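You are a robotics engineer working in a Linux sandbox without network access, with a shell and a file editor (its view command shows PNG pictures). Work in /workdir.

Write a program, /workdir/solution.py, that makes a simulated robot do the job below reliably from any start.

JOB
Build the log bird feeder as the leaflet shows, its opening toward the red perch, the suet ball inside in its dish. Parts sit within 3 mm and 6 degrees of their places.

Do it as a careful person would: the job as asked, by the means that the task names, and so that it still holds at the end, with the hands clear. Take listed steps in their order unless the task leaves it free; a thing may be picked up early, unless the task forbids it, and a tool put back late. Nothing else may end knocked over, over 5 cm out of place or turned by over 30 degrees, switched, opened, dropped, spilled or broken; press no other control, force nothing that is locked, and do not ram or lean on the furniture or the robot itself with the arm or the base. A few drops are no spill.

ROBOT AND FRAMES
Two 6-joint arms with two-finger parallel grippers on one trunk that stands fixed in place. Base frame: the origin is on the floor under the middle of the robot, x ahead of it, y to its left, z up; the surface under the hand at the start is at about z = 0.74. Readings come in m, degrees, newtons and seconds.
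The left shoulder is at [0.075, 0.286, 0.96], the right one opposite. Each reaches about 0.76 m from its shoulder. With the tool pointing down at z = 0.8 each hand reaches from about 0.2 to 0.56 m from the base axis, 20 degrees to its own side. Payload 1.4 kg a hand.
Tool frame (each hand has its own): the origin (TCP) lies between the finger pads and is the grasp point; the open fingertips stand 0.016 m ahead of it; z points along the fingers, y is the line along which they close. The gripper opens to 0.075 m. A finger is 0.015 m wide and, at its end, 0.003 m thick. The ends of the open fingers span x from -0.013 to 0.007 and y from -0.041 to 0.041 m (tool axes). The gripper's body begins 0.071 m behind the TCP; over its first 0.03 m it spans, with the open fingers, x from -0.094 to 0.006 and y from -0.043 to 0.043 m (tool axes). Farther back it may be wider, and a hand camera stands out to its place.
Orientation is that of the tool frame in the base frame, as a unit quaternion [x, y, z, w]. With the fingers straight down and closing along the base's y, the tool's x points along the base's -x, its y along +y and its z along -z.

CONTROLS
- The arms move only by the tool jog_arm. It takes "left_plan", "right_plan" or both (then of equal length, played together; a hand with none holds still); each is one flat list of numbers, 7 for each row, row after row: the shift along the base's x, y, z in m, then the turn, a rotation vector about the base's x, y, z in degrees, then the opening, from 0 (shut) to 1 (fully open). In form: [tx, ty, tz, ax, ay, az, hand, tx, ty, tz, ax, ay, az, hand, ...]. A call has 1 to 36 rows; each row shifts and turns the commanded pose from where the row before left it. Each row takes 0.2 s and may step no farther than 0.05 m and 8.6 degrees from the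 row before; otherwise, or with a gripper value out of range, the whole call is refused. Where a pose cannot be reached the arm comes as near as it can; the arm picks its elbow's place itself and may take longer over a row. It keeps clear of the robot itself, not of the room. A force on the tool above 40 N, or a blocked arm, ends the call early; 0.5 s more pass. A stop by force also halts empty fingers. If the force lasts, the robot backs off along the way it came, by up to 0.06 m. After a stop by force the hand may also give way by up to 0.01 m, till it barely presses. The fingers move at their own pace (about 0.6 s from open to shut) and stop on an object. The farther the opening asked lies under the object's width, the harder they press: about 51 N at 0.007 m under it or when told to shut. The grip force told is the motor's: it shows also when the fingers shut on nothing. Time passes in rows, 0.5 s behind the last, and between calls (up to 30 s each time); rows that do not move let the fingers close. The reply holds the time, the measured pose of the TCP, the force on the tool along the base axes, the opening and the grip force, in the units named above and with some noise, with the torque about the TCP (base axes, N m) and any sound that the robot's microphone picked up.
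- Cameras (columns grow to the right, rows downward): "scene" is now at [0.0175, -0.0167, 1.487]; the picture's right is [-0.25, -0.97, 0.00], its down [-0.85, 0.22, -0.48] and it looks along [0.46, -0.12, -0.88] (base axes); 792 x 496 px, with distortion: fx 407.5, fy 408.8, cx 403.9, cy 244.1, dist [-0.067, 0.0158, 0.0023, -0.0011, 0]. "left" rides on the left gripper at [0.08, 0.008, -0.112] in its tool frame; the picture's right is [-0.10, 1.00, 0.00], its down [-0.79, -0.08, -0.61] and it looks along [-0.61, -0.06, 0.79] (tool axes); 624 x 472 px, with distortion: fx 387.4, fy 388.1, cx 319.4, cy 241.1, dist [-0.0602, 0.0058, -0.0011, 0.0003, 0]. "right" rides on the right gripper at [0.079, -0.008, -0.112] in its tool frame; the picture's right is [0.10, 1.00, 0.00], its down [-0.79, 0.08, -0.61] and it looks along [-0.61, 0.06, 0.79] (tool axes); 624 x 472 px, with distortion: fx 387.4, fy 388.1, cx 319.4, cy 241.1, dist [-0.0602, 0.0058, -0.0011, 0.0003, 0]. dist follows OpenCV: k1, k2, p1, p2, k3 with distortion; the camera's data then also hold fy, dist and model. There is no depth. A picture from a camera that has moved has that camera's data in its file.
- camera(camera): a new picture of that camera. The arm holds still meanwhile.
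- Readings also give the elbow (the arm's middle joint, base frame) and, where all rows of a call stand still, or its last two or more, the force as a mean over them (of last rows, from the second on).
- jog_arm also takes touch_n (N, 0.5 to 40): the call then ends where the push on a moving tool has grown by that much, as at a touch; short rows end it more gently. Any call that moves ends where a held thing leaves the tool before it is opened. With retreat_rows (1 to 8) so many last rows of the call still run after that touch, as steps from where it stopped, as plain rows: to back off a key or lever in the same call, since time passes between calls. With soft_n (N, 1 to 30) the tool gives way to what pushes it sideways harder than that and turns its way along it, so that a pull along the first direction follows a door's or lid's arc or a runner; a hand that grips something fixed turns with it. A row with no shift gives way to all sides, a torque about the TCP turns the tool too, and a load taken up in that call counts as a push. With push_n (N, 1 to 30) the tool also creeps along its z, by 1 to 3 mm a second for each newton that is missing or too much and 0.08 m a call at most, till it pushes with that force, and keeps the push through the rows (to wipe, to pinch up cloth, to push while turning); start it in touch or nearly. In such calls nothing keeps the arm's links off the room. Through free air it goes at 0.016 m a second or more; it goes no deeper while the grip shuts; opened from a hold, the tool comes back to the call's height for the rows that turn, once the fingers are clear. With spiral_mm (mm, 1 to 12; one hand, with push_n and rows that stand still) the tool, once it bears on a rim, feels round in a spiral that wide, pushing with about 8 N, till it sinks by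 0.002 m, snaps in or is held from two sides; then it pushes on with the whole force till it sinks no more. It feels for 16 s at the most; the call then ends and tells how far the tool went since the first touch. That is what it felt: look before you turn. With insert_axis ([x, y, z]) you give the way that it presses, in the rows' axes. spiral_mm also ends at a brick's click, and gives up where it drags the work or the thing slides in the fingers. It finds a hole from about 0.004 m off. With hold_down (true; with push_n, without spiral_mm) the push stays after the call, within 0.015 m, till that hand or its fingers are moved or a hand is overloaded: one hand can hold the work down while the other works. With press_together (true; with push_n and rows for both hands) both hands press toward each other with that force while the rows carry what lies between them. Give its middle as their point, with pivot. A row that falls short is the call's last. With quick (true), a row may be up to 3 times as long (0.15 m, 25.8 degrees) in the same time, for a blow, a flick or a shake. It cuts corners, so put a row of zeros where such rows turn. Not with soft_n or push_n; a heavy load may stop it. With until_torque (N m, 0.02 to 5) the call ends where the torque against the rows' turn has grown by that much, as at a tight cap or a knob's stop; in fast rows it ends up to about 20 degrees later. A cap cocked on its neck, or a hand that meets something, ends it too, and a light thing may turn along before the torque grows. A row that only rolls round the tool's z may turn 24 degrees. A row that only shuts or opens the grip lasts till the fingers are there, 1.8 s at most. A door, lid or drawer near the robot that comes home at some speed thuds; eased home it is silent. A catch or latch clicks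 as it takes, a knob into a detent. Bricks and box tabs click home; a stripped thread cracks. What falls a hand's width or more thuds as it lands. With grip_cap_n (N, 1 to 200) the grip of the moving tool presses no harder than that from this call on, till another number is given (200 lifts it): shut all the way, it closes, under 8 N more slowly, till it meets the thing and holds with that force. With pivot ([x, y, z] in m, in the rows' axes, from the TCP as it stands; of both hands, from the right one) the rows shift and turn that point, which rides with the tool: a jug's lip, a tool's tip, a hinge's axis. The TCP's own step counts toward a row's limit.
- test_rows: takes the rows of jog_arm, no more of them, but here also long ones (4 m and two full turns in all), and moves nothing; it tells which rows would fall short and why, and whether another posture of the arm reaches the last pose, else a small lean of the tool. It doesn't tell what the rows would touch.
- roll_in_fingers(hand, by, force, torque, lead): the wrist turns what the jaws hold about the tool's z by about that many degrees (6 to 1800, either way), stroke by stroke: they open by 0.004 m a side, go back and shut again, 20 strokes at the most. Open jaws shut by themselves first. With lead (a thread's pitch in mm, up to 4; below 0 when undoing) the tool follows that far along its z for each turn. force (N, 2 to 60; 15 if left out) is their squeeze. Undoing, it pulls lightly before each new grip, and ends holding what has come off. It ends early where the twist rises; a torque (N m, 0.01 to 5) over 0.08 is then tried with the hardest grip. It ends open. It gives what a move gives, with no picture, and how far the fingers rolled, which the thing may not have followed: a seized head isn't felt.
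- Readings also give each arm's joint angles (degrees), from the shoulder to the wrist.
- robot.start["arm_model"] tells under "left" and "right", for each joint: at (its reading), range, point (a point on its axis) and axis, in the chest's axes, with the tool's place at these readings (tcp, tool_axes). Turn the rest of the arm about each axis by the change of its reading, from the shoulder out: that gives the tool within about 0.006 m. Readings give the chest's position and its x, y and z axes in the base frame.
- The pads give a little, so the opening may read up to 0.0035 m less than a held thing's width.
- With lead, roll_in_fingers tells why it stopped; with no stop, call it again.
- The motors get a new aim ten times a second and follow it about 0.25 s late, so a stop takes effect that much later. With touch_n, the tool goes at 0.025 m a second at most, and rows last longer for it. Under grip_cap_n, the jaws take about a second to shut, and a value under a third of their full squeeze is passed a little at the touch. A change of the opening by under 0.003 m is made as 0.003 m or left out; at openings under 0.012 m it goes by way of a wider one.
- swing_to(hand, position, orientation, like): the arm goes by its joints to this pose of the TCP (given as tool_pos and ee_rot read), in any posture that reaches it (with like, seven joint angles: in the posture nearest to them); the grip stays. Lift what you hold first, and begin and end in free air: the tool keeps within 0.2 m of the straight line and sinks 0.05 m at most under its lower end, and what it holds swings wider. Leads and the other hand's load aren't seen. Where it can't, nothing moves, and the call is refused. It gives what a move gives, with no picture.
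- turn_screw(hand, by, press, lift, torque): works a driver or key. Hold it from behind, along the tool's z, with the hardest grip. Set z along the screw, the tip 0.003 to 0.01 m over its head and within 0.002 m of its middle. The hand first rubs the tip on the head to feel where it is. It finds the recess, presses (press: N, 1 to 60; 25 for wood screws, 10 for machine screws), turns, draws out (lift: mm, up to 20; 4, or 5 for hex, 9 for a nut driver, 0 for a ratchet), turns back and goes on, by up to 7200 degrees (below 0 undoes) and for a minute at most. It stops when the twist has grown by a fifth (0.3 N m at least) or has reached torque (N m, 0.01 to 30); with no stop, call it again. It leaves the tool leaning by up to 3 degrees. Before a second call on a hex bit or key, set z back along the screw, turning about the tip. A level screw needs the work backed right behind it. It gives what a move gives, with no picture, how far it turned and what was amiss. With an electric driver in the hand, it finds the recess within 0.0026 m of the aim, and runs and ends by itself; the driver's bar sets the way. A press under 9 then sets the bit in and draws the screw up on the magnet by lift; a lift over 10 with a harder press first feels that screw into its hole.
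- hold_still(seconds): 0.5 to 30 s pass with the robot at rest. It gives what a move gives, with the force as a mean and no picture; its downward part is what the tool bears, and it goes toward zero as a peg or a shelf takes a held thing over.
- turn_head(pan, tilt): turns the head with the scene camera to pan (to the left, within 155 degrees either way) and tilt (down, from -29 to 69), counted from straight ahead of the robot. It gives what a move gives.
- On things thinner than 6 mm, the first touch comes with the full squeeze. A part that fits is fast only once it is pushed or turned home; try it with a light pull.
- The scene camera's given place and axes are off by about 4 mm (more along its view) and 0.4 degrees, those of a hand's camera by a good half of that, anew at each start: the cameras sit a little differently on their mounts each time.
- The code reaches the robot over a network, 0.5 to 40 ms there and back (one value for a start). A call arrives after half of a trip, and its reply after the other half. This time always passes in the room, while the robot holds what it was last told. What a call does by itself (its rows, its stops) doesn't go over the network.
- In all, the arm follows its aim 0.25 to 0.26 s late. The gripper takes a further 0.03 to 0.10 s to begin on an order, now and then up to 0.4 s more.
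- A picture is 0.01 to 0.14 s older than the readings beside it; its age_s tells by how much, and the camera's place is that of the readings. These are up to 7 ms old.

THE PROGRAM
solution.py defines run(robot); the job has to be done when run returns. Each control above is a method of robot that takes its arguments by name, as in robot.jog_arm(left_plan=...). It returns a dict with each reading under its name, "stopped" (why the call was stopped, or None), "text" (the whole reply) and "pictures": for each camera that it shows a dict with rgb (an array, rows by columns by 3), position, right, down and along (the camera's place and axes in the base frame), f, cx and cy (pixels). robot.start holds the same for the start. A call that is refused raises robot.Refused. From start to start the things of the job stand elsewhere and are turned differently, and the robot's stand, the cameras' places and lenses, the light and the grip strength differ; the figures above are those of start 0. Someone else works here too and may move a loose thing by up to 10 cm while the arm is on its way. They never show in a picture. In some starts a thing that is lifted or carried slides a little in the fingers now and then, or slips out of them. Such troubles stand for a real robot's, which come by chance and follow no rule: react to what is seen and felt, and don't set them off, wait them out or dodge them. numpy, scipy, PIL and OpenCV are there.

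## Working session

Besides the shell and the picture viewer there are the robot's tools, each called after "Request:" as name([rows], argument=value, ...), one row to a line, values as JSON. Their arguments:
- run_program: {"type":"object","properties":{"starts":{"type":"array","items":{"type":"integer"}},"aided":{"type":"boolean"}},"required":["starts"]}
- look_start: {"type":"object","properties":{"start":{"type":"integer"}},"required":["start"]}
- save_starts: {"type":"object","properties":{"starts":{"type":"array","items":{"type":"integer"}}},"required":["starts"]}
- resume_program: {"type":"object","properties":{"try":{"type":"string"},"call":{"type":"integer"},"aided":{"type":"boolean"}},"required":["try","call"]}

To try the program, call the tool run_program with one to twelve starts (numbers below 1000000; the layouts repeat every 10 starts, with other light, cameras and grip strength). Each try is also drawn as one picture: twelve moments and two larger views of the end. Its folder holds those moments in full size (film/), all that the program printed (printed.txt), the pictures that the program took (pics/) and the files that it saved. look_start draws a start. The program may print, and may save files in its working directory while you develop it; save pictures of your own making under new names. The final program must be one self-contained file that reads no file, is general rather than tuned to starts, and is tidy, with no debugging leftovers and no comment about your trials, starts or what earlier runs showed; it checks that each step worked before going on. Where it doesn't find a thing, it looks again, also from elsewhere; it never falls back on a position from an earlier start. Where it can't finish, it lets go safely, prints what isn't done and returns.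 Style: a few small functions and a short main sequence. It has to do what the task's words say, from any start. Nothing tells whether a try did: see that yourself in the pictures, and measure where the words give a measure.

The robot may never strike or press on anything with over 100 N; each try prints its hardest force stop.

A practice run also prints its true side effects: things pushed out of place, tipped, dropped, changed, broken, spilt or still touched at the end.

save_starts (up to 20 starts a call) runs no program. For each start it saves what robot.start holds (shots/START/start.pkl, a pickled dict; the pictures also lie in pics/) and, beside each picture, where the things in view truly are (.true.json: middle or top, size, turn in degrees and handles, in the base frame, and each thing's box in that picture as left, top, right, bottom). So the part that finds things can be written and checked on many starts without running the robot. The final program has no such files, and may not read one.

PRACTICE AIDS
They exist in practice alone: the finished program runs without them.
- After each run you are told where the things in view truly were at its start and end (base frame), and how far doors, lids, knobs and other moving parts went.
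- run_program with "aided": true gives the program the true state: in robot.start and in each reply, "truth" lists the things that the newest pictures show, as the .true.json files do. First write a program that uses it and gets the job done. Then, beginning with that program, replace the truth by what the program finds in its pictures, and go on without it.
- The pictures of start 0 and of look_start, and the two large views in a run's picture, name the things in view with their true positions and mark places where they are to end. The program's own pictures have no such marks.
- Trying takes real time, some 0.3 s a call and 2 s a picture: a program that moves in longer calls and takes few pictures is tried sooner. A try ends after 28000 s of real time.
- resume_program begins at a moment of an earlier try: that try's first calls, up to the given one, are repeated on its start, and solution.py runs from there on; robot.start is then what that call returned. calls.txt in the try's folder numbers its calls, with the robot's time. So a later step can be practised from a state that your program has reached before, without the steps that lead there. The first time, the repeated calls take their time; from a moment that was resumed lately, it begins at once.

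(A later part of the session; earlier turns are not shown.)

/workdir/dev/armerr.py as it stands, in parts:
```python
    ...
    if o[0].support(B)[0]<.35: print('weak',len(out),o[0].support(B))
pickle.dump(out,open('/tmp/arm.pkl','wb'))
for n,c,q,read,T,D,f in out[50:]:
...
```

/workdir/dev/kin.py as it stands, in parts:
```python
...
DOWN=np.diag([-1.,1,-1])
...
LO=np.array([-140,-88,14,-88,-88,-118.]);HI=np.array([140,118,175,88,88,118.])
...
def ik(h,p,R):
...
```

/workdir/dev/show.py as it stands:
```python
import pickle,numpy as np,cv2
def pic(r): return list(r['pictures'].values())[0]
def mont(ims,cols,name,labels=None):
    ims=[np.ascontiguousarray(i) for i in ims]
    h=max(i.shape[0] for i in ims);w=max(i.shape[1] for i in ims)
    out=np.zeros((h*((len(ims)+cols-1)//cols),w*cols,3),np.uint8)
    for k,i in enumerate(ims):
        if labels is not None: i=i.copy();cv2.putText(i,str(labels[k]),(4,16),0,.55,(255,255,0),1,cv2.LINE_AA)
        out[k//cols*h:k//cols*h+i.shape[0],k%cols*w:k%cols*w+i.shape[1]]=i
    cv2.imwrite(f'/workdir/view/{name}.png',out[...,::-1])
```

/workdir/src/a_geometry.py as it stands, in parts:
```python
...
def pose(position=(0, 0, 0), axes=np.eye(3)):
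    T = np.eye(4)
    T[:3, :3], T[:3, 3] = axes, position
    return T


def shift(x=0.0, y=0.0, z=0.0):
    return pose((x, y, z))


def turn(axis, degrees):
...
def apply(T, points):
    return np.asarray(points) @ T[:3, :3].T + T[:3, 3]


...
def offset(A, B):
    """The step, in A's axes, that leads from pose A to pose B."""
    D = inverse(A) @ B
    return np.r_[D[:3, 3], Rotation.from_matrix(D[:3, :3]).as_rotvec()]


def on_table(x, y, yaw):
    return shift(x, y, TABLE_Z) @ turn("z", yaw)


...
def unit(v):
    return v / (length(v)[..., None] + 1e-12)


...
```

```bash
cd /workdir/dev; cat > armerr2.py <<'E'
from lib import *
import kin
kin.LO[:]=-999;kin.HI[:]=999
out=pickle.load(open('/tmp/arm.pkl','rb'))
def frames(q,s=-1):
    F=[];T=shift(.06,.3*s,.96)
    for step,ax,a in ((shift(),'z',q[0]),(shift(.02),'y',q[1]),(shift(z=.264),'y',q[2]-90),(shift(.245,0,.06),'y',q[3]-90),(shift(z=-.074),'x',q[4]),(shift(),'z',q[5])):
        T=T@step@turn(ax,a);F.append((T[:3,3],T[:3,'xyz'.index(ax)]))
    return F,T@shift(-.044,0,-.1663)@DOWN
def jac(q):
    F,T=frames(q);R=T[:3,:3]
    return np.array([np.r_[np.cross(a,T[:3,3]-p)@R,a@R] for p,a in F]).T
prev=None
for i,(n,c,qr,read,T,D,f) in enumerate(out):
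    if T is None: continue
    q=kin.ik('right',read[:3,3],read[:3,:3]); qc=kin.ik('right',*c)
    if q is None: continue
    e=np.zeros(6); W=np.diag([1e3]*3+[250]*3)
    for _ in range(4):
        r=offset(frames(q+e)[1],T); J=W@jac(q+e)*DEG; e+=np.linalg.solve(J.T@J+np.eye(6)*.05,J.T@W@r-.05*e)
    if i<50 and i%2==0 or 57<i<100: print(n[:4],q.round(0),'dq',(np.sign(q-prev).astype(int) if prev is not None else ''),'r-c',(q-qc).round(2),'t-r',e.round(2),'res',(r*U).round(1) if i<50 else '')
    prev=q
E
python3 armerr2.py | sed 's/  */ /g'
```

```text
rand [ 19. 27. 101. 26. -14. -19.] dq r-c [ 0.02 -0.14 0.1 0.33 0.64 0.28] t-r [-1.02 3.01 -3.97 4.4 1.17 2.8 ] res [-0.1 0. -0. 0. 0. -0. ]
rand [ 49. 28. 101. 59. -25. -86.] dq [ 1 -1 1 -1 -1 -1] r-c [-0.11 0.27 0.14 0.16 0.76 0.45] t-r [-1.96 2.3 -1.99 2.85 -0.43 3.28] res [-0. 0.1 -0. 0. 0. -0. ]
rand [ 23. 55. 49. 70. -17. -4.] dq [-1 1 -1 1 -1 -1] r-c [-0.05 -0.16 -0.06 -0.35 0.77 0.39] t-r [-0.86 4.99 -8.31 6.66 0.57 2.39] res [-0.6 -0. -0.2 -0. 0.2 -0. ]
rand [ 23. 26. 98. 33. -16. -4.] dq [-1 -1 1 -1 -1 -1] r-c [-0.02 0.34 0.01 0.56 0.62 0.26] t-r [-1.03 3.03 -3.62 4.05 0.94 2.77] res [-0.1 -0. -0. -0. 0. -0. ]
rand [ 18. 26. 104. 58. 32. 74.] dq [ 1 1 -1 1 1 1] r-c [ 0.02 -0.16 0.09 -0.51 -0.51 -0.6 ] t-r [-0.84 2.95 -3.7 4.21 0.24 2.13] res [-0. -0.1 -0.1 -0. 0. -0. ]
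rand [ 30. 21. 111. 10. 6. -10.] dq [ 1 -1 1 -1 1 -1] r-c [-0.15 0.35 -0.27 0.8 -0.02 0.45] t-r [-1.16 3.01 -3.26 4.37 0.77 3.08] res [-0.1 -0. 0. -0. 0. -0. ]
rand [36. 37. 85. 65. 9. 32.] dq [ 1 1 -1 1 -1 -1] r-c [ 0.06 -0.19 0.14 -0.55 0.53 0.53] t-r [-1.2 3.14 -3.98 4.43 -0.02 2.45] res [-0.1 -0.1 -0.1 -0. 0. -0. ]
rand [ 58. 26. 97. 68. -28. -103.] dq [ 1 -1 1 1 -1 -1] r-c [-0.15 0.17 0.07 -0.87 0.91 0.87] t-r [-1.87 2.05 -1.23 2.44 -0.68 3.24] res [-0. 0.1 -0. 0. 0. -0. ]
rand [ -6. 5. 137. 4. -21. -12.] dq [-1 -1 1 -1 -1 -1] r-c [-0.05 0.35 -0.19 0.77 0.51 0.31] t-r [ 0.42 3.34 -3.84 4.45 0.72 0.85] res [-0.1 0. -0. 0. 0. -0. ]
rand [-22. 47. 65. 68. -8. -62.] dq [-1 1 1 1 -1 -1] r-c [-0.11 -0.29 0.27 -0.66 0.51 0.67] t-r [ 0.14 3.65 -6.05 5.49 1.42 1.01] res [-0.1 0.2 -0.1 0.1 0. -0. ]
rand [29. 32. 93. 25. 8. -4.] dq [ 1 -1 1 -1 1 1] r-c [ 0.02 0.29 -0.11 0.62 -0.47 -0.63] t-r [-0.93 3.15 -3.9 4.92 0.53 2.78] res [-0.1 -0. 0. -0. 0. -0. ]
rand [-17. 30. 84. 56. -9. -33.] dq [-1 -1 1 1 -1 -1] r-c [-0.06 0.22 0.01 -0.24 -0.19 0.52] t-r [ 0.38 3.59 -5.08 5.08 0.84 0.69] res [-0.2 0.1 -0.1 0. 0. -0. ]
rand [ 19. 25. 107. 56. 11. -96.] dq [-1 1 -1 1 -1 -1] r-c [ 0.08 -0.12 0.13 -0.65 0.55 0.36] t-r [-1.13 2.78 -3.44 3.98 -0. 2.56] res [-0. 0.1 -0.1 0. -0. -0. ]
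rand [ 25. 34. 94. 28. -25. -13.] dq [ 1 1 1 -1 -1 -1] r-c [-0.05 0.01 -0.51 1. 0.78 0.29] t-r [-1. 2.78 -3.89 4.25 1.04 3.06] res [-0.1 0. 0. 0. 0. -0. ]
rand [ 39. 47. 71. 43. -24. -70.] dq [-1 1 -1 1 -1 -1] r-c [-0.14 -0.24 0.09 -0.45 0.87 0.41] t-r [-1.33 2.91 -3.8 4.19 0.35 3.25] res [-0.1 0.2 0. 0. 0. -0. ]
rand [ 11. 51. 56. 66. -6. -52.] dq [-1 1 -1 1 -1 -1] r-c [-0.1 -0.25 0.13 -0.36 0.61 0.47] t-r [-0.83 3.91 -6.55 5.78 0.83 2.28] res [-0.3 0.3 -0.1 0.1 0.1 -0. ]
rand [41. 44. 77. 69. -3. 1.] dq [-1 1 -1 1 1 1] r-c [ 0.13 -0.05 -0.13 -0.31 -0.44 -0.47] t-r [-1.32 3.45 -4.64 4.89 -0.25 2.58] res [-0.2 -0. -0.1 -0. 0. -0. ]
rand [ 33. 0. 130. 35. 14. 69.] dq [ 1 -1 1 -1 1 1] r-c [ 0.02 -0.05 0.07 0.42 -0.31 -0.43] t-r [-1.42 3.04 -2.17 3.36 0.28 3.1 ] res [ 0. -0.1 -0. -0. -0. -0. ]
rand [ 30. 26. 103. 34. -36. -75.] dq [ 1 -1 1 -1 -1 -1] r-c [-0.04 0.29 -0.04 0.47 0.92 0.41] t-r [-1.4 2.46 -2.56 2.8 0.64 3.57] res [-0. 0.1 0. 0. 0. -0. ]
rand [29. 55. 41. 72. 14. 38.] dq [ 1 -1 -1 -1 1 1] r-c [-0.04 0.78 -0.98 0.97 -0.33 -0.5 ] t-r [-0.49 4.69 -7.15 6.51 0.24 2.25] res [-0.6 -0.5 -0.2 -0.1 0.1 0. ]
rand [ 47. 16. 105. 55. -7. 7.] dq [ 1 -1 1 -1 -1 1] r-c [ 0.01 0.5 -0.42 0.61 0.67 -0.63] t-r [-1.63 2.71 -2.11 3.25 0.13 3.07] res [-0.1 -0.1 -0. -0. 0. -0. ]
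rand [-32. 24. 105. 40. 27. 86.] dq [-1 -1 1 1 1 1] r-c [-0.01 0.37 -0.33 -0.18 -0.6 -0.42] t-r [ 0.97 2.28 -2.78 3.36 1.34 -0.01] res [-0. -0.1 -0. -0. -0. 0. ]
rand [ -5. 38. 76. 65. -13. 60.] dq [ 1 -1 1 1 -1 1] r-c [ 0.11 0.52 -0.46 -0.01 0.64 -0.58] t-r [ 0.35 4.33 -6.45 5.89 0.95 0.84] res [-0.1 -0.2 -0.1 -0.1 0. 0. ]
rand [ 3. 46. 73. 46. 13. -19.] dq [-1 -1 1 -1 1 -1] r-c [-0.08 0.4 -0.08 0.63 -0.48 0.52] t-r [-0.57 3.83 -6.05 5.83 0.63 1.89] res [-0.3 0.1 -0. 0. 0.1 -0. ]
rand [-35. 16. 122. 16. 23. 7.] dq [-1 1 -1 -1 1 1] r-c [-0.07 0.08 -0.2 0.98 -0.4 -0.28] t-r [ 1.11 2.36 -2.38 2.63 0.82 -0.32] res [-0.1 -0. -0. -0. 0. 0. ]
 ho [ 29. 45. 69. 49. -9. -28.] dq [-1 1 -1 1 -1 1] r-c [-0.05 0.3 0.03 0.36 0.7 0.46] t-r [-0.94 3.42 -4.71 4.9 0.52 2.77] res 
 ho [ 29. 45. 69. 49. -9. -28.] dq [-1 1 -1 -1 1 -1] r-c [-0. 0.08 -0.02 0.18 0.69 0.4 ] t-r [-0.93 3.42 -4.8 4.94 0.52 2.8 ] res 
 ho [ 29. 45. 68. 49. -9. -28.] dq [-1 1 -1 -1 -1 1] r-c [-0.01 -0.06 0.08 0.01 0.65 0.36] t-r [-0.88 3.35 -4.77 4.94 0.55 2.77] res 
 ho [ 29. 46. 68. 49. -9. -28.] dq [-1 1 -1 -1 1 1] r-c [-0.06 -0.19 -0.02 -0.18 0.67 0.31] t-r [-0.85 3.4 -4.92 4.99 0.51 2.76] res 
 ho [ 29. 46. 68. 49. -9. -28.] dq [-1 1 -1 -1 1 -1] r-c [-0.03 -0.27 0.26 -0.4 0.65 0.25] t-r [-0.86 3.42 -5. 5.08 0.51 2.76] res 
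 ho [ 29. 46. 68. 49. -9. -28.] dq [ 1 1 -1 1 -1 1] r-c [-0.09 -0.04 -0.15 -0.23 0.67 0.3 ] t-r [-0.87 3.4 -4.96 5.05 0.52 2.76] res 
 ho [ 29. 46. 68. 49. -9. -28.] dq [ 1 -1 1 1 -1 -1] r-c [-0.11 0.12 -0.28 -0.04 0.67 0.36] t-r [-0.9 3.43 -4.89 4.96 0.51 2.76] res 
 ho [ 29. 46. 68. 49. -9. -28.] dq [ 1 -1 1 1 1 -1] r-c [-0.07 0.32 -0.41 0.15 0.7 0.41] t-r [-1. 3.46 -4.86 4.96 0.51 2.79] res 
 ho [ 29. 45. 69. 49. -9. -28.] dq [ 1 -1 1 -1 -1 -1] r-c [ 0. 0.43 -0.19 0.3 0.71 0.44] t-r [-1.13 3.55 -4.9 5.02 0.52 2.79] res 
 ho [ 29. 45. 69. 49. -9. -28.] dq [-1 -1 1 1 1 -1] r-c [-0.09 0.41 -0.15 0.54 0.73 0.5 ] t-r [-1.1 3.45 -4.72 4.91 0.53 2.79] res 
 ho [ 29. 45. 69. 49. -9. -28.] dq [ 1 1 -1 -1 1 1] r-c [-0.04 0.33 0.04 0.45 0.72 0.47] t-r [-1.12 3.38 -4.64 4.87 0.53 2.79] res 
 ho [ 29. 45. 69. 49. -9. -28.] dq [-1 1 -1 -1 -1 -1] r-c [-0.05 0.22 0.07 0.36 0.7 0.44] t-r [-1.07 3.44 -4.78 4.96 0.51 2.78] res 
 ho [ 29. 45. 69. 49. -9. -28.] dq [-1 -1 1 -1 -1 1] r-c [-0.1 0.23 0.29 0.25 0.7 0.47] t-r [-1.06 3.49 -4.8 4.93 0.54 2.79] res 
 ho [ 29. 45. 69. 49. -9. -28.] dq [0 0 0 0 0 0] r-c [-0.13 0.34 0.09 0.33 0.71 0.5 ] t-r [-1.05 3.49 -4.81 4.94 0.54 2.79] res 
 ho [ 30. 45. 69. 49. -9. -28.] dq [ 1 1 -1 1 1 -1] r-c [-0.11 0.33 0.02 0.25 0.75 0.55] t-r [-1.18 3.42 -4.74 4.93 0.51 2.79] res 
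 ho [ 30. 45. 69. 49. -9. -28.] dq [ 1 -1 -1 -1 -1 -1] r-c [-0.09 0.18 0.11 0.09 0.73 0.49] t-r [-1.19 3.41 -4.76 4.95 0.52 2.79] res 
 ho [ 30. 45. 69. 49. -9. -28.] dq [ 1 -1 -1 -1 -1 -1] r-c [-0.11 0.05 0.15 -0.04 0.74 0.5 ] t-r [-1.23 3.41 -4.79 4.95 0.53 2.84] res 
 ho [ 30. 45. 68. 49. -9. -28.] dq [ 1 1 -1 1 -1 -1] r-c [-0.07 -0.04 0.05 -0.12 0.73 0.47] t-r [-1.23 3.37 -4.76 4.92 0.53 2.82] res 
 ho [ 30. 45. 68. 49. -9. -28.] dq [ 1 1 -1 -1 -1 -1] r-c [-0.15 -0.13 -0.05 -0.29 0.75 0.53] t-r [-1.23 3.32 -4.79 4.95 0.53 2.83] res 
 ho [ 30. 45. 68. 49. -9. -28.] dq [0 0 0 0 0 0] r-c [-0.05 0.01 -0.29 -0.17 0.72 0.43] t-r [-1.22 3.32 -4.79 4.95 0.53 2.83] res 
 ho [ 30. 45. 68. 49. -9. -28.] dq [-1 -1 1 1 1 -1] r-c [ 0. 0.1 -0.17 0.07 0.7 0.33] t-r [-1.16 3.39 -4.72 4.87 0.51 2.82] res 
```

```bash
cd /workdir/dev; cat > armerr3.py <<'E'
exec(open('armerr2.py').read().split('prev=None')[0])
rows=[];prev=None
def torque(q):
    F,T=frames(q); P=[p for p,a in F]
    masses=[(1,1.2,(P[1]+P[2])/2),(2,.9,(P[2]+P[3])/2),(3,.4,(P[3]+P[4])/2),(4,.35,apply(T,[-.044,0,-.15])),(5,.6,apply(T,[-.035,0,-.09]))]
    return np.array([sum(np.cross(c-p,[0,0,-9.8*m])@a for k,m,c in masses if k>=j) for j,(p,a) in enumerate(F)])
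for i,(n,c,qr,read,T,D,f) in enumerate(out[:50]):
    q=kin.ik('right',read[:3,3],read[:3,:3]); qc=kin.ik('right',*c); J=jac(q); R=read[:3,:3]; F,_=frames(q); tq=torque(q)
    f={}
    for j in range(6): f[f'off{j}']=J[:,j]*DEG; f[f'gain{j}']=J[:,j]*DEG*(q[j]-[0,30,90,50,0,0][j])/100
    for j in range(1,6): f[f'sag{j}']=J[:,j]*DEG*tq[j]; 
    for j in (3,4,5): f[f'play{j}']=J[:,j]*DEG*np.tanh(tq[j]/[.1,.1,.02][j-3])
    for j in (0,3,4,5): f[f'dir{j}']=J[:,j]*DEG*(0 if prev is None else np.sign(q[j]-prev[j]))
    for j in range(3): e=np.eye(3)[j]; f[f'base{j}']=np.r_[e@R*MM,0,0,0]; f[f'tool{j}']=np.r_[e*MM,0,0,0]
    for j in range(2): e=np.eye(3)[j]; f[f'tilt{j}']=np.r_[np.cross(e,read[:3,3]-F[0][0])@R,e@R]*DEG; f[f'trot{j}']=np.r_[0,0,0,e*DEG]
    for j in (1,2): f[f'link{j}']=np.r_[unit(F[j+1][0]-F[j][0])@R*MM,0,0,0]
    rows.append((f,offset(read,T))); prev=q
W=np.array([1e3]*3+[2/DEG]*3)
for groups in ('off','off sag','off sag base','off sag gain','off sag tilt','off sag tilt base','off sag tilt base play','off sag tilt base play dir','off sag tilt base play dir tool trot','off sag tilt base play dir tool trot link gain'):
    ks=[k for k in rows[0][0] if k[:-1] in groups.split()]
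    A=np.vstack([np.array([f[k] for k in ks]).T*W[:,None] for f,y in rows]); y=np.concatenate([y*W for f,y in rows])
    x=np.linalg.solve(A.T@A+np.eye(len(ks))*.02,A.T@y); r=(y-A@x).reshape(-1,6)/W*U
    print(groups,'rms',r.std(0)); 
    if 'play' in groups: print('   ',' '.join(f'{k}={v:.2f}' for k,v in zip(ks,x)))
E
python3 armerr3.py
```

```text
off rms [4.42 5.67 3.18 0.51 0.51 0.37]
off sag rms [4.25 5.55 2.61 0.59 0.54 0.32]
off sag base rms [1.05 1.44 1.54 0.44 0.42 0.34]
off sag gain rms [1.96 2.05 1.95 0.39 0.48 1.03]
off sag tilt rms [2.98 3.47 1.61 1.07 0.81 0.3 ]
off sag tilt base rms [0.85 1.37 0.69 0.19 0.16 0.16]
off sag tilt base play rms [0.88 1.32 0.68 0.19 0.15 0.17]
    off0=-0.09 off1=0.25 off2=0.45 off3=4.17 off4=1.17 off5=1.45 sag1=0.10 sag2=-0.23 sag3=0.49 sag4=-2.14 sag5=-0.15 play3=0.15 play4=0.42 play5=0.14 base0=14.53 base1=-1.23 base2=-6.55 tilt0=-0.30 tilt1=-1.37
off sag tilt base play dir rms [0.74 1.32 0.72 0.19 0.16 0.16]
    off0=-0.10 off1=-0.03 off2=0.51 off3=4.32 off4=1.16 off5=1.45 sag1=0.12 sag2=-0.24 sag3=0.46 sag4=-2.31 sag5=-0.05 play3=0.13 play4=0.52 play5=0.11 dir0=0.06 dir3=-0.05 dir4=0.05 dir5=-0.09 base0=14.99 base1=-1.06 base2=-7.52 tilt0=-0.29 tilt1=-1.41
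off sag tilt base play dir tool trot rms [0.68 1.03 0.69 0.18 0.16 0.15]
    off0=-0.14 off1=0.01 off2=0.15 off3=4.52 off4=1.13 off5=1.51 sag1=0.11 sag2=-0.16 sag3=0.35 sag4=-1.03 sag5=-0.17 play3=0.15 play4=0.33 play5=0.05 dir0=0.03 dir3=-0.05 dir4=-0.09 dir5=-0.01 base0=14.31 tool0=-1.91 base1=-1.13 tool1=0.38 base2=-8.09 tool2=-0.15 tilt0=-0.30 trot0=-0.05 tilt1=-1.37 trot1=-0.21
off sag tilt base play dir tool trot link gain rms [0.59 0.89 0.63 0.16 0.14 0.11]
    off0=-0.18 gain0=0.43 off1=3.99 gain1=3.92 off2=-2.64 gain2=2.20 off3=3.18 gain3=2.59 off4=1.14 gain4=2.03 off5=1.47 gain5=0.02 sag1=-0.21 sag2=0.39 sag3=0.99 sag4=1.21 sag5=-0.18 play3=0.12 play4=0.33 play5=0.00 dir0=0.04 dir3=-0.07 dir4=-0.10 dir5=-0.03 base0=16.62 tool0=-1.70 base1=-0.62 tool1=0.23 base2=2.77 tool2=-0.65 tilt0=-0.34 trot0=-0.04 tilt1=-1.26 trot1=-0.03 link1=-5.19 link2=-4.11
```

```bash
cd /workdir
cat > src/e_kinematics.py <<'E'
# ---------------------------------------------------------------- kinematics (joint angles in radians, in batches)

UPPER_ARM, FOREARM, ELBOW_BEND = 0.264, math.hypot(0.245, 0.06), math.atan2(0.06, 0.245)
WRIST_LINK, WRIST_TO_TCP = 0.074, np.array([0.044, 0, 0.1663])
JOINT_LOW = np.array([-120, -60, 24, -85, -85, -115]) * DEG
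JOINT_HIGH = np.array([120, 114, 160, 85, 85, 115]) * DEG
LINKS = [(shift(), 2), (shift(0.02), 1), (shift(z=UPPER_ARM) @ turn("y", -90), 1),
         (shift(0.245, 0, 0.06) @ turn("y", -90), 1), (shift(z=-WRIST_LINK), 0), (shift(), 2)]


def joint_frames(q):
    """The frames of the six joints and of the tool, seen from the shoulder."""
    T, frames = np.eye(4), []
    for (link, axis), angle in zip(LINKS, np.moveaxis(np.asarray(q), -1, 0)):
        i, j = (axis + 1) % 3, (axis + 2) % 3
        R = np.tile(np.eye(4), (*np.shape(angle), 1, 1))
        R[..., i, i] = R[..., j, j] = np.cos(angle)
        R[..., j, i], R[..., i, j] = np.sin(angle), -np.sin(angle)
        T = T @ link @ R
        frames.append(T)
    return frames + [T @ DOWN @ pose(WRIST_TO_TCP)]


def forward(q):
    return joint_frames(q)[-1]


def backward(T):
    """Joint angles for tool poses seen from the shoulder; not a number where they are out of reach."""
    x, y, z = np.moveaxis(T[..., :3, 3] - T[..., :3, :3] @ WRIST_TO_TCP, -1, 0)
    swing = np.arctan2(y, x)
    c, s = np.cos(swing)[..., None], np.sin(swing)[..., None]
    M = T[..., :3, :3] @ DOWN[:3, :3]
    ahead, aside = c * M[..., 0, :] + s * M[..., 1, :], c * M[..., 1, :] - s * M[..., 0, :]
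    pitch = np.arctan2(ahead[..., 2], M[..., 2, 2])
    out, up = np.hypot(x, y) - 0.02 + WRIST_LINK * np.sin(pitch), z + WRIST_LINK * np.cos(pitch)
    cosine = (out ** 2 + up ** 2 - UPPER_ARM ** 2 - FOREARM ** 2) / (2 * UPPER_ARM * FOREARM)
    bend = np.arccos(np.where(np.abs(cosine) < 1, cosine, np.nan))
    lift = np.arctan2(out, up) - np.arctan2(FOREARM * np.sin(bend), UPPER_ARM + FOREARM * cosine)
    return np.stack([swing, lift, bend + ELBOW_BEND, pitch + math.pi - lift - bend - ELBOW_BEND,
                     np.arcsin(np.clip(-aside[..., 2], -1, 1)), np.arctan2(aside[..., 0], aside[..., 1])], -1)


def jacobian(q):
    """The tool's step, in its own axes, for each joint's turn."""
    *frames, tool = joint_frames(q)
    axes = np.array([F[:3, axis] for F, (_, axis) in zip(frames, LINKS)])
    levers = np.array([tool[:3, 3] - F[:3, 3] for F in frames])
    return np.c_[np.cross(axes, levers) @ tool[:3, :3], axes @ tool[:3, :3]].T


def weight_levers(q):
    """The lever (m) that the hand's weight has about each joint."""
    *frames, tool = joint_frames(q)
    middle = tool[..., :3, :] @ [-0.035, 0, -0.1, 1]
    return np.stack([np.cross(middle - F[..., :3, 3], F[..., :3, axis])[..., 2]
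                     for F, (_, axis) in zip(frames, LINKS)], -1)
E
cd dev; cat > reach.py <<'E'
from lib import *
def ok(h,T):
    q=backward(shift(-.06,-.3*SIDE[h],-.96)@T); return q,((q>JOINT_LOW)&(q<JOINT_HIGH)).all(-1)
q=np.array([.3,.5,1.3,.8,.2,-.4]); print(backward(forward(q)),weight_levers(q))
for bx,by in ((.506,0),(.51,-.15),(.51,-.2),(.51,-.26),(.47,-.2),(.43,-.2)):
    base=on_table(bx,by,-90)
    roof=base@shift(0,.03575,.105+.0351)@turn('z',180)@turn('x',ROOF_PITCH)
    for h in SIDE:
        res=[]
        for flat in range(0,60,2):
            T=roof@shift(z=.008)@turn('x',-flat)@shift(0,-.015)
            P=list(itertools.product(np.arange(-.08,.081,.02),(0,180),range(-40,51,5)))
            G=np.array([shift(x,-.013,.014)@turn('z',a)@turn('y',-p)@DOWN@shift(z=-.01) for x,a,p in P])
            q,o=ok(h,T@G)
            if o.any(): res.append((flat,int(o.sum()),np.round(P[np.where(o,q[:,2],0).argmax()],2).tolist()))
        print(bx,by,h,res[:1],res[2:3],res[5:6])
E
python3 reach.py
```

```text
[ 0.3  0.5  1.3  0.8  0.2 -0.4] [ 0.    0.44  0.32  0.06 -0.01  0.  ]
0.506 0 left [(24, 2, [0.08, 0.0, -40.0])] [(28, 15, [0.08, 0.0, -40.0])] [(34, 51, [0.08, 0.0, -40.0])]
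0.506 0 right [(24, 2, [-0.08, 180.0, -40.0])] [(28, 15, [-0.08, 180.0, -40.0])] [(34, 51, [-0.08, 180.0, -40.0])]
0.51 -0.15 left [(38, 1, [0.08, 180.0, 50.0])] [(42, 4, [0.08, 180.0, 50.0])] [(48, 10, [0.08, 180.0, 50.0])]
0.51 -0.15 right [(26, 5, [0.06, 180.0, -40.0])] [(30, 58, [0.06, 180.0, -40.0])] [(36, 166, [0.06, 180.0, -40.0])]
0.51 -0.2 left [(44, 1, [0.08, 180.0, 50.0])] [(48, 3, [0.08, 180.0, 50.0])] [(54, 9, [0.08, 180.0, 50.0])]
0.51 -0.2 right [(26, 2, [0.08, 180.0, -40.0])] [(30, 42, [0.08, 180.0, -40.0])] [(36, 208, [0.08, 180.0, -40.0])]
0.51 -0.26 left [(56, 1, [0.08, 180.0, 50.0])] [] []
0.51 -0.26 right [(28, 2, [0.08, 180.0, -40.0])] [(32, 87, [0.08, 180.0, -40.0])] [(38, 271, [0.08, 0.0, 50.0])]
0.47 -0.2 left [(34, 1, [0.08, 180.0, 50.0])] [(38, 3, [0.08, 180.0, 50.0])] [(44, 8, [0.08, 180.0, 50.0])]
0.47 -0.2 right [(16, 1, [0.08, 180.0, -40.0])] [(20, 16, [0.08, 180.0, -40.0])] [(26, 129, [0.08, 180.0, -40.0])]
0.43 -0.2 left [(22, 1, [0.08, 180.0, 50.0])] [(26, 2, [0.08, 180.0, 50.0])] [(32, 6, [0.08, 180.0, 50.0])]
0.43 -0.2 right [(8, 1, [0.08, 180.0, -40.0])] [(12, 12, [0.08, 180.0, -40.0])] [(18, 68, [0.08, 180.0, -40.0])]
```

```bash
cd /workdir; ls; ls src dev runs; wc -l src/*.py; cat solution.py
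```

```text
dev
pics
runs
shots
solution.py
src
start0
view
dev:
__pycache__
armerr.py
armerr2.py
armerr3.py
calib_shapes.py
col1.py
dims.pkl
dims.py
fing.pkl
fing.py
geo.py
kin.py
lib.py
mont.py
reach.py
rect.py
show.py

runs:
002_start1
003_start2
004_start2
005_start2
006_start2
007_start2
008_start2

src:
a_geometry.py
b_shapes.py
c_colour.py
d_vision.py
e_kinematics.py
   77 src/a_geometry.py
  136 src/b_shapes.py
   34 src/c_colour.py
  214 src/d_vision.py
   57 src/e_kinematics.py
  518 total
import numpy as np, pickle, os, sys, time
sys.path.insert(0,'/workdir/dev')
from kin import *
def run(robot):
    log=[]; out=open('out.txt','w'); rng=np.random.default_rng(1); h='right'
    def go(h,p,R):
        try:
            return robot.swing_to(hand=h,position=list(map(float,p)),orientation=list(Rot.from_matrix(R).as_quat()))
        except robot.Refused as e: print('refused',e,file=out)
    def rec(name,r,cmd,pic=True):
        r=dict(r); r['name']=name; r['cmd']=cmd
        if pic: r['pictures']=robot.camera(camera=h)['pictures']
        log.append(r)
    base=np.array([.506,0,.77])
    def viewpose(c,yaw,pitch,side,dist):
        R=Rz(yaw)@Rx(side)@Ry(-pitch)@DOWN
        return c-R@np.array([-.3,.02,.95])*dist-R@np.array([.08,-.008,-.112]),R
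    go('left',[0.25,0.45,0.95],Rz(40)@DOWN)
    n=0
    while n<50:
        c=[base,base,np.array([.53,-.2,.76]),np.array([.46,-.45,.75]),np.array([.32,-.1,.75])][rng.integers(5)]
        p,R=viewpose(c,rng.uniform(-90,110),rng.uniform(-20,40),rng.uniform(-20,20),rng.uniform(.18,.28))
        q=ik(h,p,R)
        if q is None or q[2]<28 or p[2]<.84 or p[1]<-.5 or abs(q[5])>110: continue
        if go(h,p,R): rec('rand',robot.hold_still(seconds=1),(p,R)); n+=1
    p,R=np.array([.49,-.065,.86]),Ry(-20)@DOWN
    rec('swing',go(h,p,R),(p,R))
    for s in (.5,.5,1,2,4,8): rec('hold',robot.hold_still(seconds=s),(p,R))
    for ax in (0,1,2):
        for d in (1,1,1,1,1,-1,-1,-1,-1,-1,.5,.5,-.5,-.5):
            e=np.eye(3)[ax]*d*.001; p=p+e
            rec(f'step{ax} {d}',robot.jog_arm(right_plan=[*e,0,0,0,1]),(p,R),False)
            rec(f'  hold',robot.hold_still(seconds=2),(p,R))
    pickle.dump(log,open('log.pkl','wb'))
```

```bash
cd /workdir; cat src/a_geometry.py src/b_shapes.py src/c_colour.py
```

```text
import itertools
import math

import cv2
import numpy as np
from scipy.linalg import block_diag
from scipy.spatial import ConvexHull
from scipy.spatial.transform import Rotation

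MM = 0.001
DEG = math.pi / 180
TABLE_Z = 0.74
SIDE = {"left": 1, "right": -1}


# ---------------------------------------------------------------- poses (4 x 4, m and degrees)

def pose(position=(0, 0, 0), axes=np.eye(3)):
    T = np.eye(4)
    T[:3, :3], T[:3, 3] = axes, position
    return T


def shift(x=0.0, y=0.0, z=0.0):
    return pose((x, y, z))


def turn(axis, degrees):
    i, j = {"x": (1, 2), "y": (2, 0), "z": (0, 1)}[axis]
    T = np.eye(4)
    T[i, i] = T[j, j] = math.cos(degrees * DEG)
    T[j, i] = math.sin(degrees * DEG)
    T[i, j] = -T[j, i]
    return T


def inverse(T):
    return pose(-T[:3, 3] @ T[:3, :3], T[:3, :3].T)


def apply(T, points):
    return np.asarray(points) @ T[:3, :3].T + T[:3, 3]


def nudge(step):
    """The pose that a shift and a rotation vector (radians) stand for."""
    return pose(step[:3], cv2.Rodrigues(np.array(step[3:], float))[0])


def offset(A, B):
    """The step, in A's axes, that leads from pose A to pose B."""
    D = inverse(A) @ B
    return np.r_[D[:3, 3], Rotation.from_matrix(D[:3, :3]).as_rotvec()]


def on_table(x, y, yaw):
    return shift(x, y, TABLE_Z) @ turn("z", yaw)


def yaw_of(T):
    return math.atan2(T[1, 0], T[0, 0]) / DEG


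def spread(mm, degrees):
    """Covariance of a step from its standard deviations."""
    return np.diag(np.r_[np.ones(3) * mm * MM, np.ones(3) * degrees * DEG] ** 2)


def length(v):
    return np.sqrt((np.asarray(v) ** 2).sum(-1))


def unit(v):
    return v / (length(v)[..., None] + 1e-12)


DOWN = turn("y", 180)
# ---------------------------------------------------------------- shapes

CLOTH, PALE, OAK, DARK, SHINGLE, RED, GREEN, SLATE, METAL, OTHER = range(10)


class Shape:
    """A union of convex pieces (material, corners in mm, edge radius in mm), with points along its edges."""

    def __init__(self, pieces):
        hulls = [ConvexHull(np.array(corners, float) * MM) for _, corners, _ in pieces]
        planes = [np.unique(h.equations.round(6), axis=0) for h in hulls]
        self.planes = np.vstack(planes)
        self.first_plane = np.cumsum([0] + [len(p) for p in planes[:-1]])
        self.materials = np.array([p[0] for p in pieces])
        corners = np.vstack([h.points for h in hulls])
        self.low, self.high = corners.min(0), corners.max(0)
        self.middle = (self.low + self.high) / 2
        rows = np.vstack([self.edge_rows(h, p[0], p[2] * MM) for h, p in zip(hulls, pieces)])
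        self.points, self.along, self.face_a, self.face_b = (rows[:, i:i + 3] for i in (0, 3, 6, 9))
        self.spacing, self.radius, self.material = rows[:, 12], rows[:, 13], rows[:, 14].astype(int)

    def edge_rows(self, hull, material, radius):
        rows = []
        for face, neighbours in enumerate(hull.neighbors):
            for k, other in enumerate(neighbours):
                a, b = hull.equations[[face, other], :3]
                if other < face or a @ b > 0.9999:
                    continue
                p, q = hull.points[np.delete(hull.simplices[face], k)]
                size = length(q - p)
                count = max(1, round(size / (2.5 * MM if size < 0.035 else 4 * MM)))
                rows += [np.r_[p + (q - p) * (i + 0.5) / count, (q - p) / size, a, b, size / count, radius, material]
                         for i in range(count)]
        rows = np.array(rows)
        beside = unit(rows[:, 6:9] - rows[:, 9:12]) * 0.2 * MM
        same = self.materials == material
        buried = [self.gaps(rows[:, :3] + s * beside)[:, same].min(1) < 0 for s in (1, -1)]
        return rows[~buried[0] & ~buried[1]]

    def gaps(self, points):
        """How far each point lies outside each piece."""
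        return np.maximum.reduceat(points @ self.planes[:, :3].T + self.planes[:, 3], self.first_plane, axis=1)

    def cast(self, origin, rays):
        """Distance and material of the first hit of each ray."""
        distance, material = np.full(len(rays), np.inf), np.zeros(len(rays), int)
        a, b = (self.low - origin) / (rays + 1e-12), (self.high - origin) / (rays + 1e-12)
        near = np.flatnonzero(np.minimum(a, b).max(1) < np.maximum(a, b).min(1))
        if len(near):
            slope = (rays[near] @ self.planes[:, :3].T).astype(np.float32) + 1e-12
            reach = -(self.planes[:, :3] @ origin + self.planes[:, 3]).astype(np.float32) / slope
            enter = np.maximum.reduceat(np.where(slope < 0, reach, 0), self.first_plane, axis=1)
            leave = np.minimum.reduceat(np.where(slope > 0, reach, np.inf), self.first_plane, axis=1)
            enter[enter >= leave] = np.inf
            distance[near], material[near] = enter.min(1), self.materials[enter.argmin(1)]
        return distance, material


def box(xs, ys, zs):
    return list(itertools.product(xs, ys, zs))


def both(size, middle=0):
    return middle - size / 2, middle + size / 2


def circle(radius, z, x=0, y=0, sides=16):
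    return [(x + radius * math.cos(a), y + radius * math.sin(a), z) for a in np.arange(sides) * math.tau / sides]


def tube(material, inner, outer, zs, sides=24):
    rings = np.array([circle(r, z, sides=sides) for r in (inner, outer) for z in zs])
    return [(material, np.vstack([rings[:, i - 1], rings[:, i]]), 0.5) for i in range(sides)]


def moved(pieces, T):
    return [(material, apply(T, corners), radius) for material, corners, radius in pieces]


def notched(material, size, notches, width=18, height=32, above=7, below=7):
    cuts = [-size / 2, *(x for n in notches for x in both(19.6, n)), size / 2]
    return ([(material, box(cuts[i:i + 2], both(width), (0, height)), 1.7) for i in range(0, len(cuts), 2)]
            + [(material, box(both(19.6, n), both(width), (below, height - above)), 1.7) for n in notches])


def gable_pieces():
    cuts = (7.8, 35.2, 54.8, 70)
    half = [(PALE, [(x, y, z) for x in cuts[i:i + 2] for y in both(18) for z in (7 * (i == 1), 53 - x / 2)], 1.3)
            for i in range(3)]
    peg = circle(3.45, 0, sides=12) + circle(3.45, 9.7, sides=12) + circle(2, 11.7, sides=12)
    half += moved([(DARK, peg, 0)], shift(35.75, 0, 35.1) @ turn("y", ROOF_PITCH))
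    return half + moved(half, turn("z", 180)) + [(PALE, box(both(15.6), both(18), (0, 40)), 1.3)]


def roof_pieces():
    holes = [(METAL, circle(4.3, 5, x, 15) + circle(4.3, 6.05, x, 15), 0) for x in (-65, 65)]
    return [(SHINGLE, box(both(210), both(84.4), (0, 6)), 0.6), (OAK, box(both(190), both(12, -13), (6, 20)), 1.3), *holes]


def turret_pieces():
    posts = [(RED, box(both(4, x), both(4, y), (20, 42)), 0) for x in both(20) for y in both(20)]
    waist = box(both(11), both(11), [51])
    return [(RED, box(both(24), both(24), (0, 20)), 0.6), (RED, box(both(28), both(28), (42, 43)) + waist, 0),
            (RED, waist + [(0, 0, 66)], 0), (OAK, circle(7, 26, sides=8) + circle(3, 38, sides=8), 0), *posts]


def base_pieces():
    sill = notched(OAK, 180, (-65, 65), height=25, below=0)
    bar = moved([(RED, circle(3, -35, sides=10) + circle(3, 35, sides=10), 0)], shift(0, -75, 42.1) @ turn("y", 90))
    legs = [(RED, circle(3, 22, x, -75, 10) + circle(3, 38, x, -75, 10), 0) for x in (-40, 40)]
    return ([(SLATE, box(both(220), both(170), (0, 22)), 3)] + tube(OAK, 28.9, 33.2, (22, 28)) + bar + legs
            + moved(sill, shift(0, 45, 22)) + moved(sill, shift(0, -45, 22)))


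def finger_pieces():
    cuts = [box((x, 8), ys, [z]) for z, x, ys in
            ((16, -6.3, (0.45, 1.8)), (-13.6, -32, (1.35, 7.1)), (-50.2, -57.4, (2.5, 22.3)), (-63, -72, (2.9, 25)))]
    return [(METAL, a + b, 0) for a, b in zip(cuts, cuts[1:])]


ROOF_PITCH = math.atan(0.5) / DEG
SHAPES = {kind: Shape(pieces) for kind, pieces in {
    "cross": notched(PALE, 140, (-45, 45)),
    "long": notched(OAK, 180, (-65, 65)),
    "stub": notched(OAK, 50, (0,)),
    "gable": gable_pieces(),
    "ridge": notched(DARK, 210, (-65, 65), 14, 30, above=0) + [(DARK, box(both(7.8), both(7.8), (30, 44)), 1.2)],
    "roof": roof_pieces(),
    "turret": turret_pieces(),
    "dish": tube(GREEN, 24, 27, (0, 20)) + [(GREEN, circle(25, 0) + circle(25, 3), 0)],
    "ball": [(PALE, [c for a in np.arange(-84, 90, 14) * DEG
                     for c in circle(20 * math.cos(a), 20 + 20 * math.sin(a), sides=20)], 0)],
    "base": base_pieces(),
    "finger": finger_pieces(),
    "palm": [(METAL, box((-90, 8), (-70, 70), (-110, -60)), 0)],
}.items()}
# ---------------------------------------------------------------- colours

# Brightness, red against green and green against blue, as logarithms and relative to the cloth:
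# material, weight, mean, standard deviations, correlations.
COLOURS = [
    (CLOTH, 3, (-0.1, 0, 0), (0.45, 0.05, 0.06), (0, 0, 0)),
    (PALE, 1, (0.4, 0.24, 0.06), (0.4, 0.05, 0.1), (0, -0.5, 0)),
    (OAK, 1, (-0.15, 0.48, 0.32), (0.45, 0.07, 0.13), (0, 0, 0.4)),
    (DARK, 1, (-0.85, 0.63, 0.22), (0.45, 0.09, 0.13), (-0.3, -0.3, 0.5)),
    (SHINGLE, 1, (-0.15, 0.37, 0.04), (0.35, 0.05, 0.08), (0, 0, 0.3)),
    (RED, 1, (-0.5, 1.1, 0.03), (0.4, 0.18, 0.12), (0, 0, 0)),
    (GREEN, 1, (-0.6, -0.36, 0.2), (0.5, 0.1, 0.1), (0, 0, 0)),
    (SLATE, 1, (-0.3, 0.17, -0.17), (0.4, 0.05, 0.07), (0, 0, 0.5)),
    (METAL, 1, (-0.9, 0.17, -0.1), (0.45, 0.09, 0.11), (0, 0, 0.4)),
    (OTHER, 1, (0, 0.2, 0), (1, 0.4, 0.4), (0, 0, 0)),
]


def colour_features(rgb):
    features = np.log(rgb + 6) @ np.array([[1 / 3, 1, 0], [1 / 3, -1, 1], [1 / 3, 0, -1]], np.float32)
    some = features[::4, ::4].reshape(-1, 3)
    cloth = some[(np.abs(some[:, 2] - some[:, 1] - 0.37) < 0.15) & (some[:, 1] < 0)]
    return features - (np.median(cloth, 0) if len(cloth) > 200 else np.float32([4.6, -0.13, 0.21]))


def material_chances(rgb):
    features = colour_features(rgb)
    chances = np.full((OTHER + 1, *rgb.shape[:2]), 1e-9, np.float32)
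    for material, weight, mean, deviation, (ab, ac, bc) in COLOURS:
        root = np.linalg.cholesky(np.array([[1, ab, ac], [ab, 1, bc], [ac, bc, 1]]) * np.outer(deviation, deviation))
        whiten = np.linalg.inv(root)
        squares = cv2.transform(cv2.transform(features, np.c_[whiten, -whiten @ mean]) ** 2, np.ones((1, 3)))
        chances[material] += np.float32(weight / np.linalg.det(root)) / np.square(np.square(1 + squares / 5))
    return (chances / chances.sum(0)).transpose(1, 2, 0)
```

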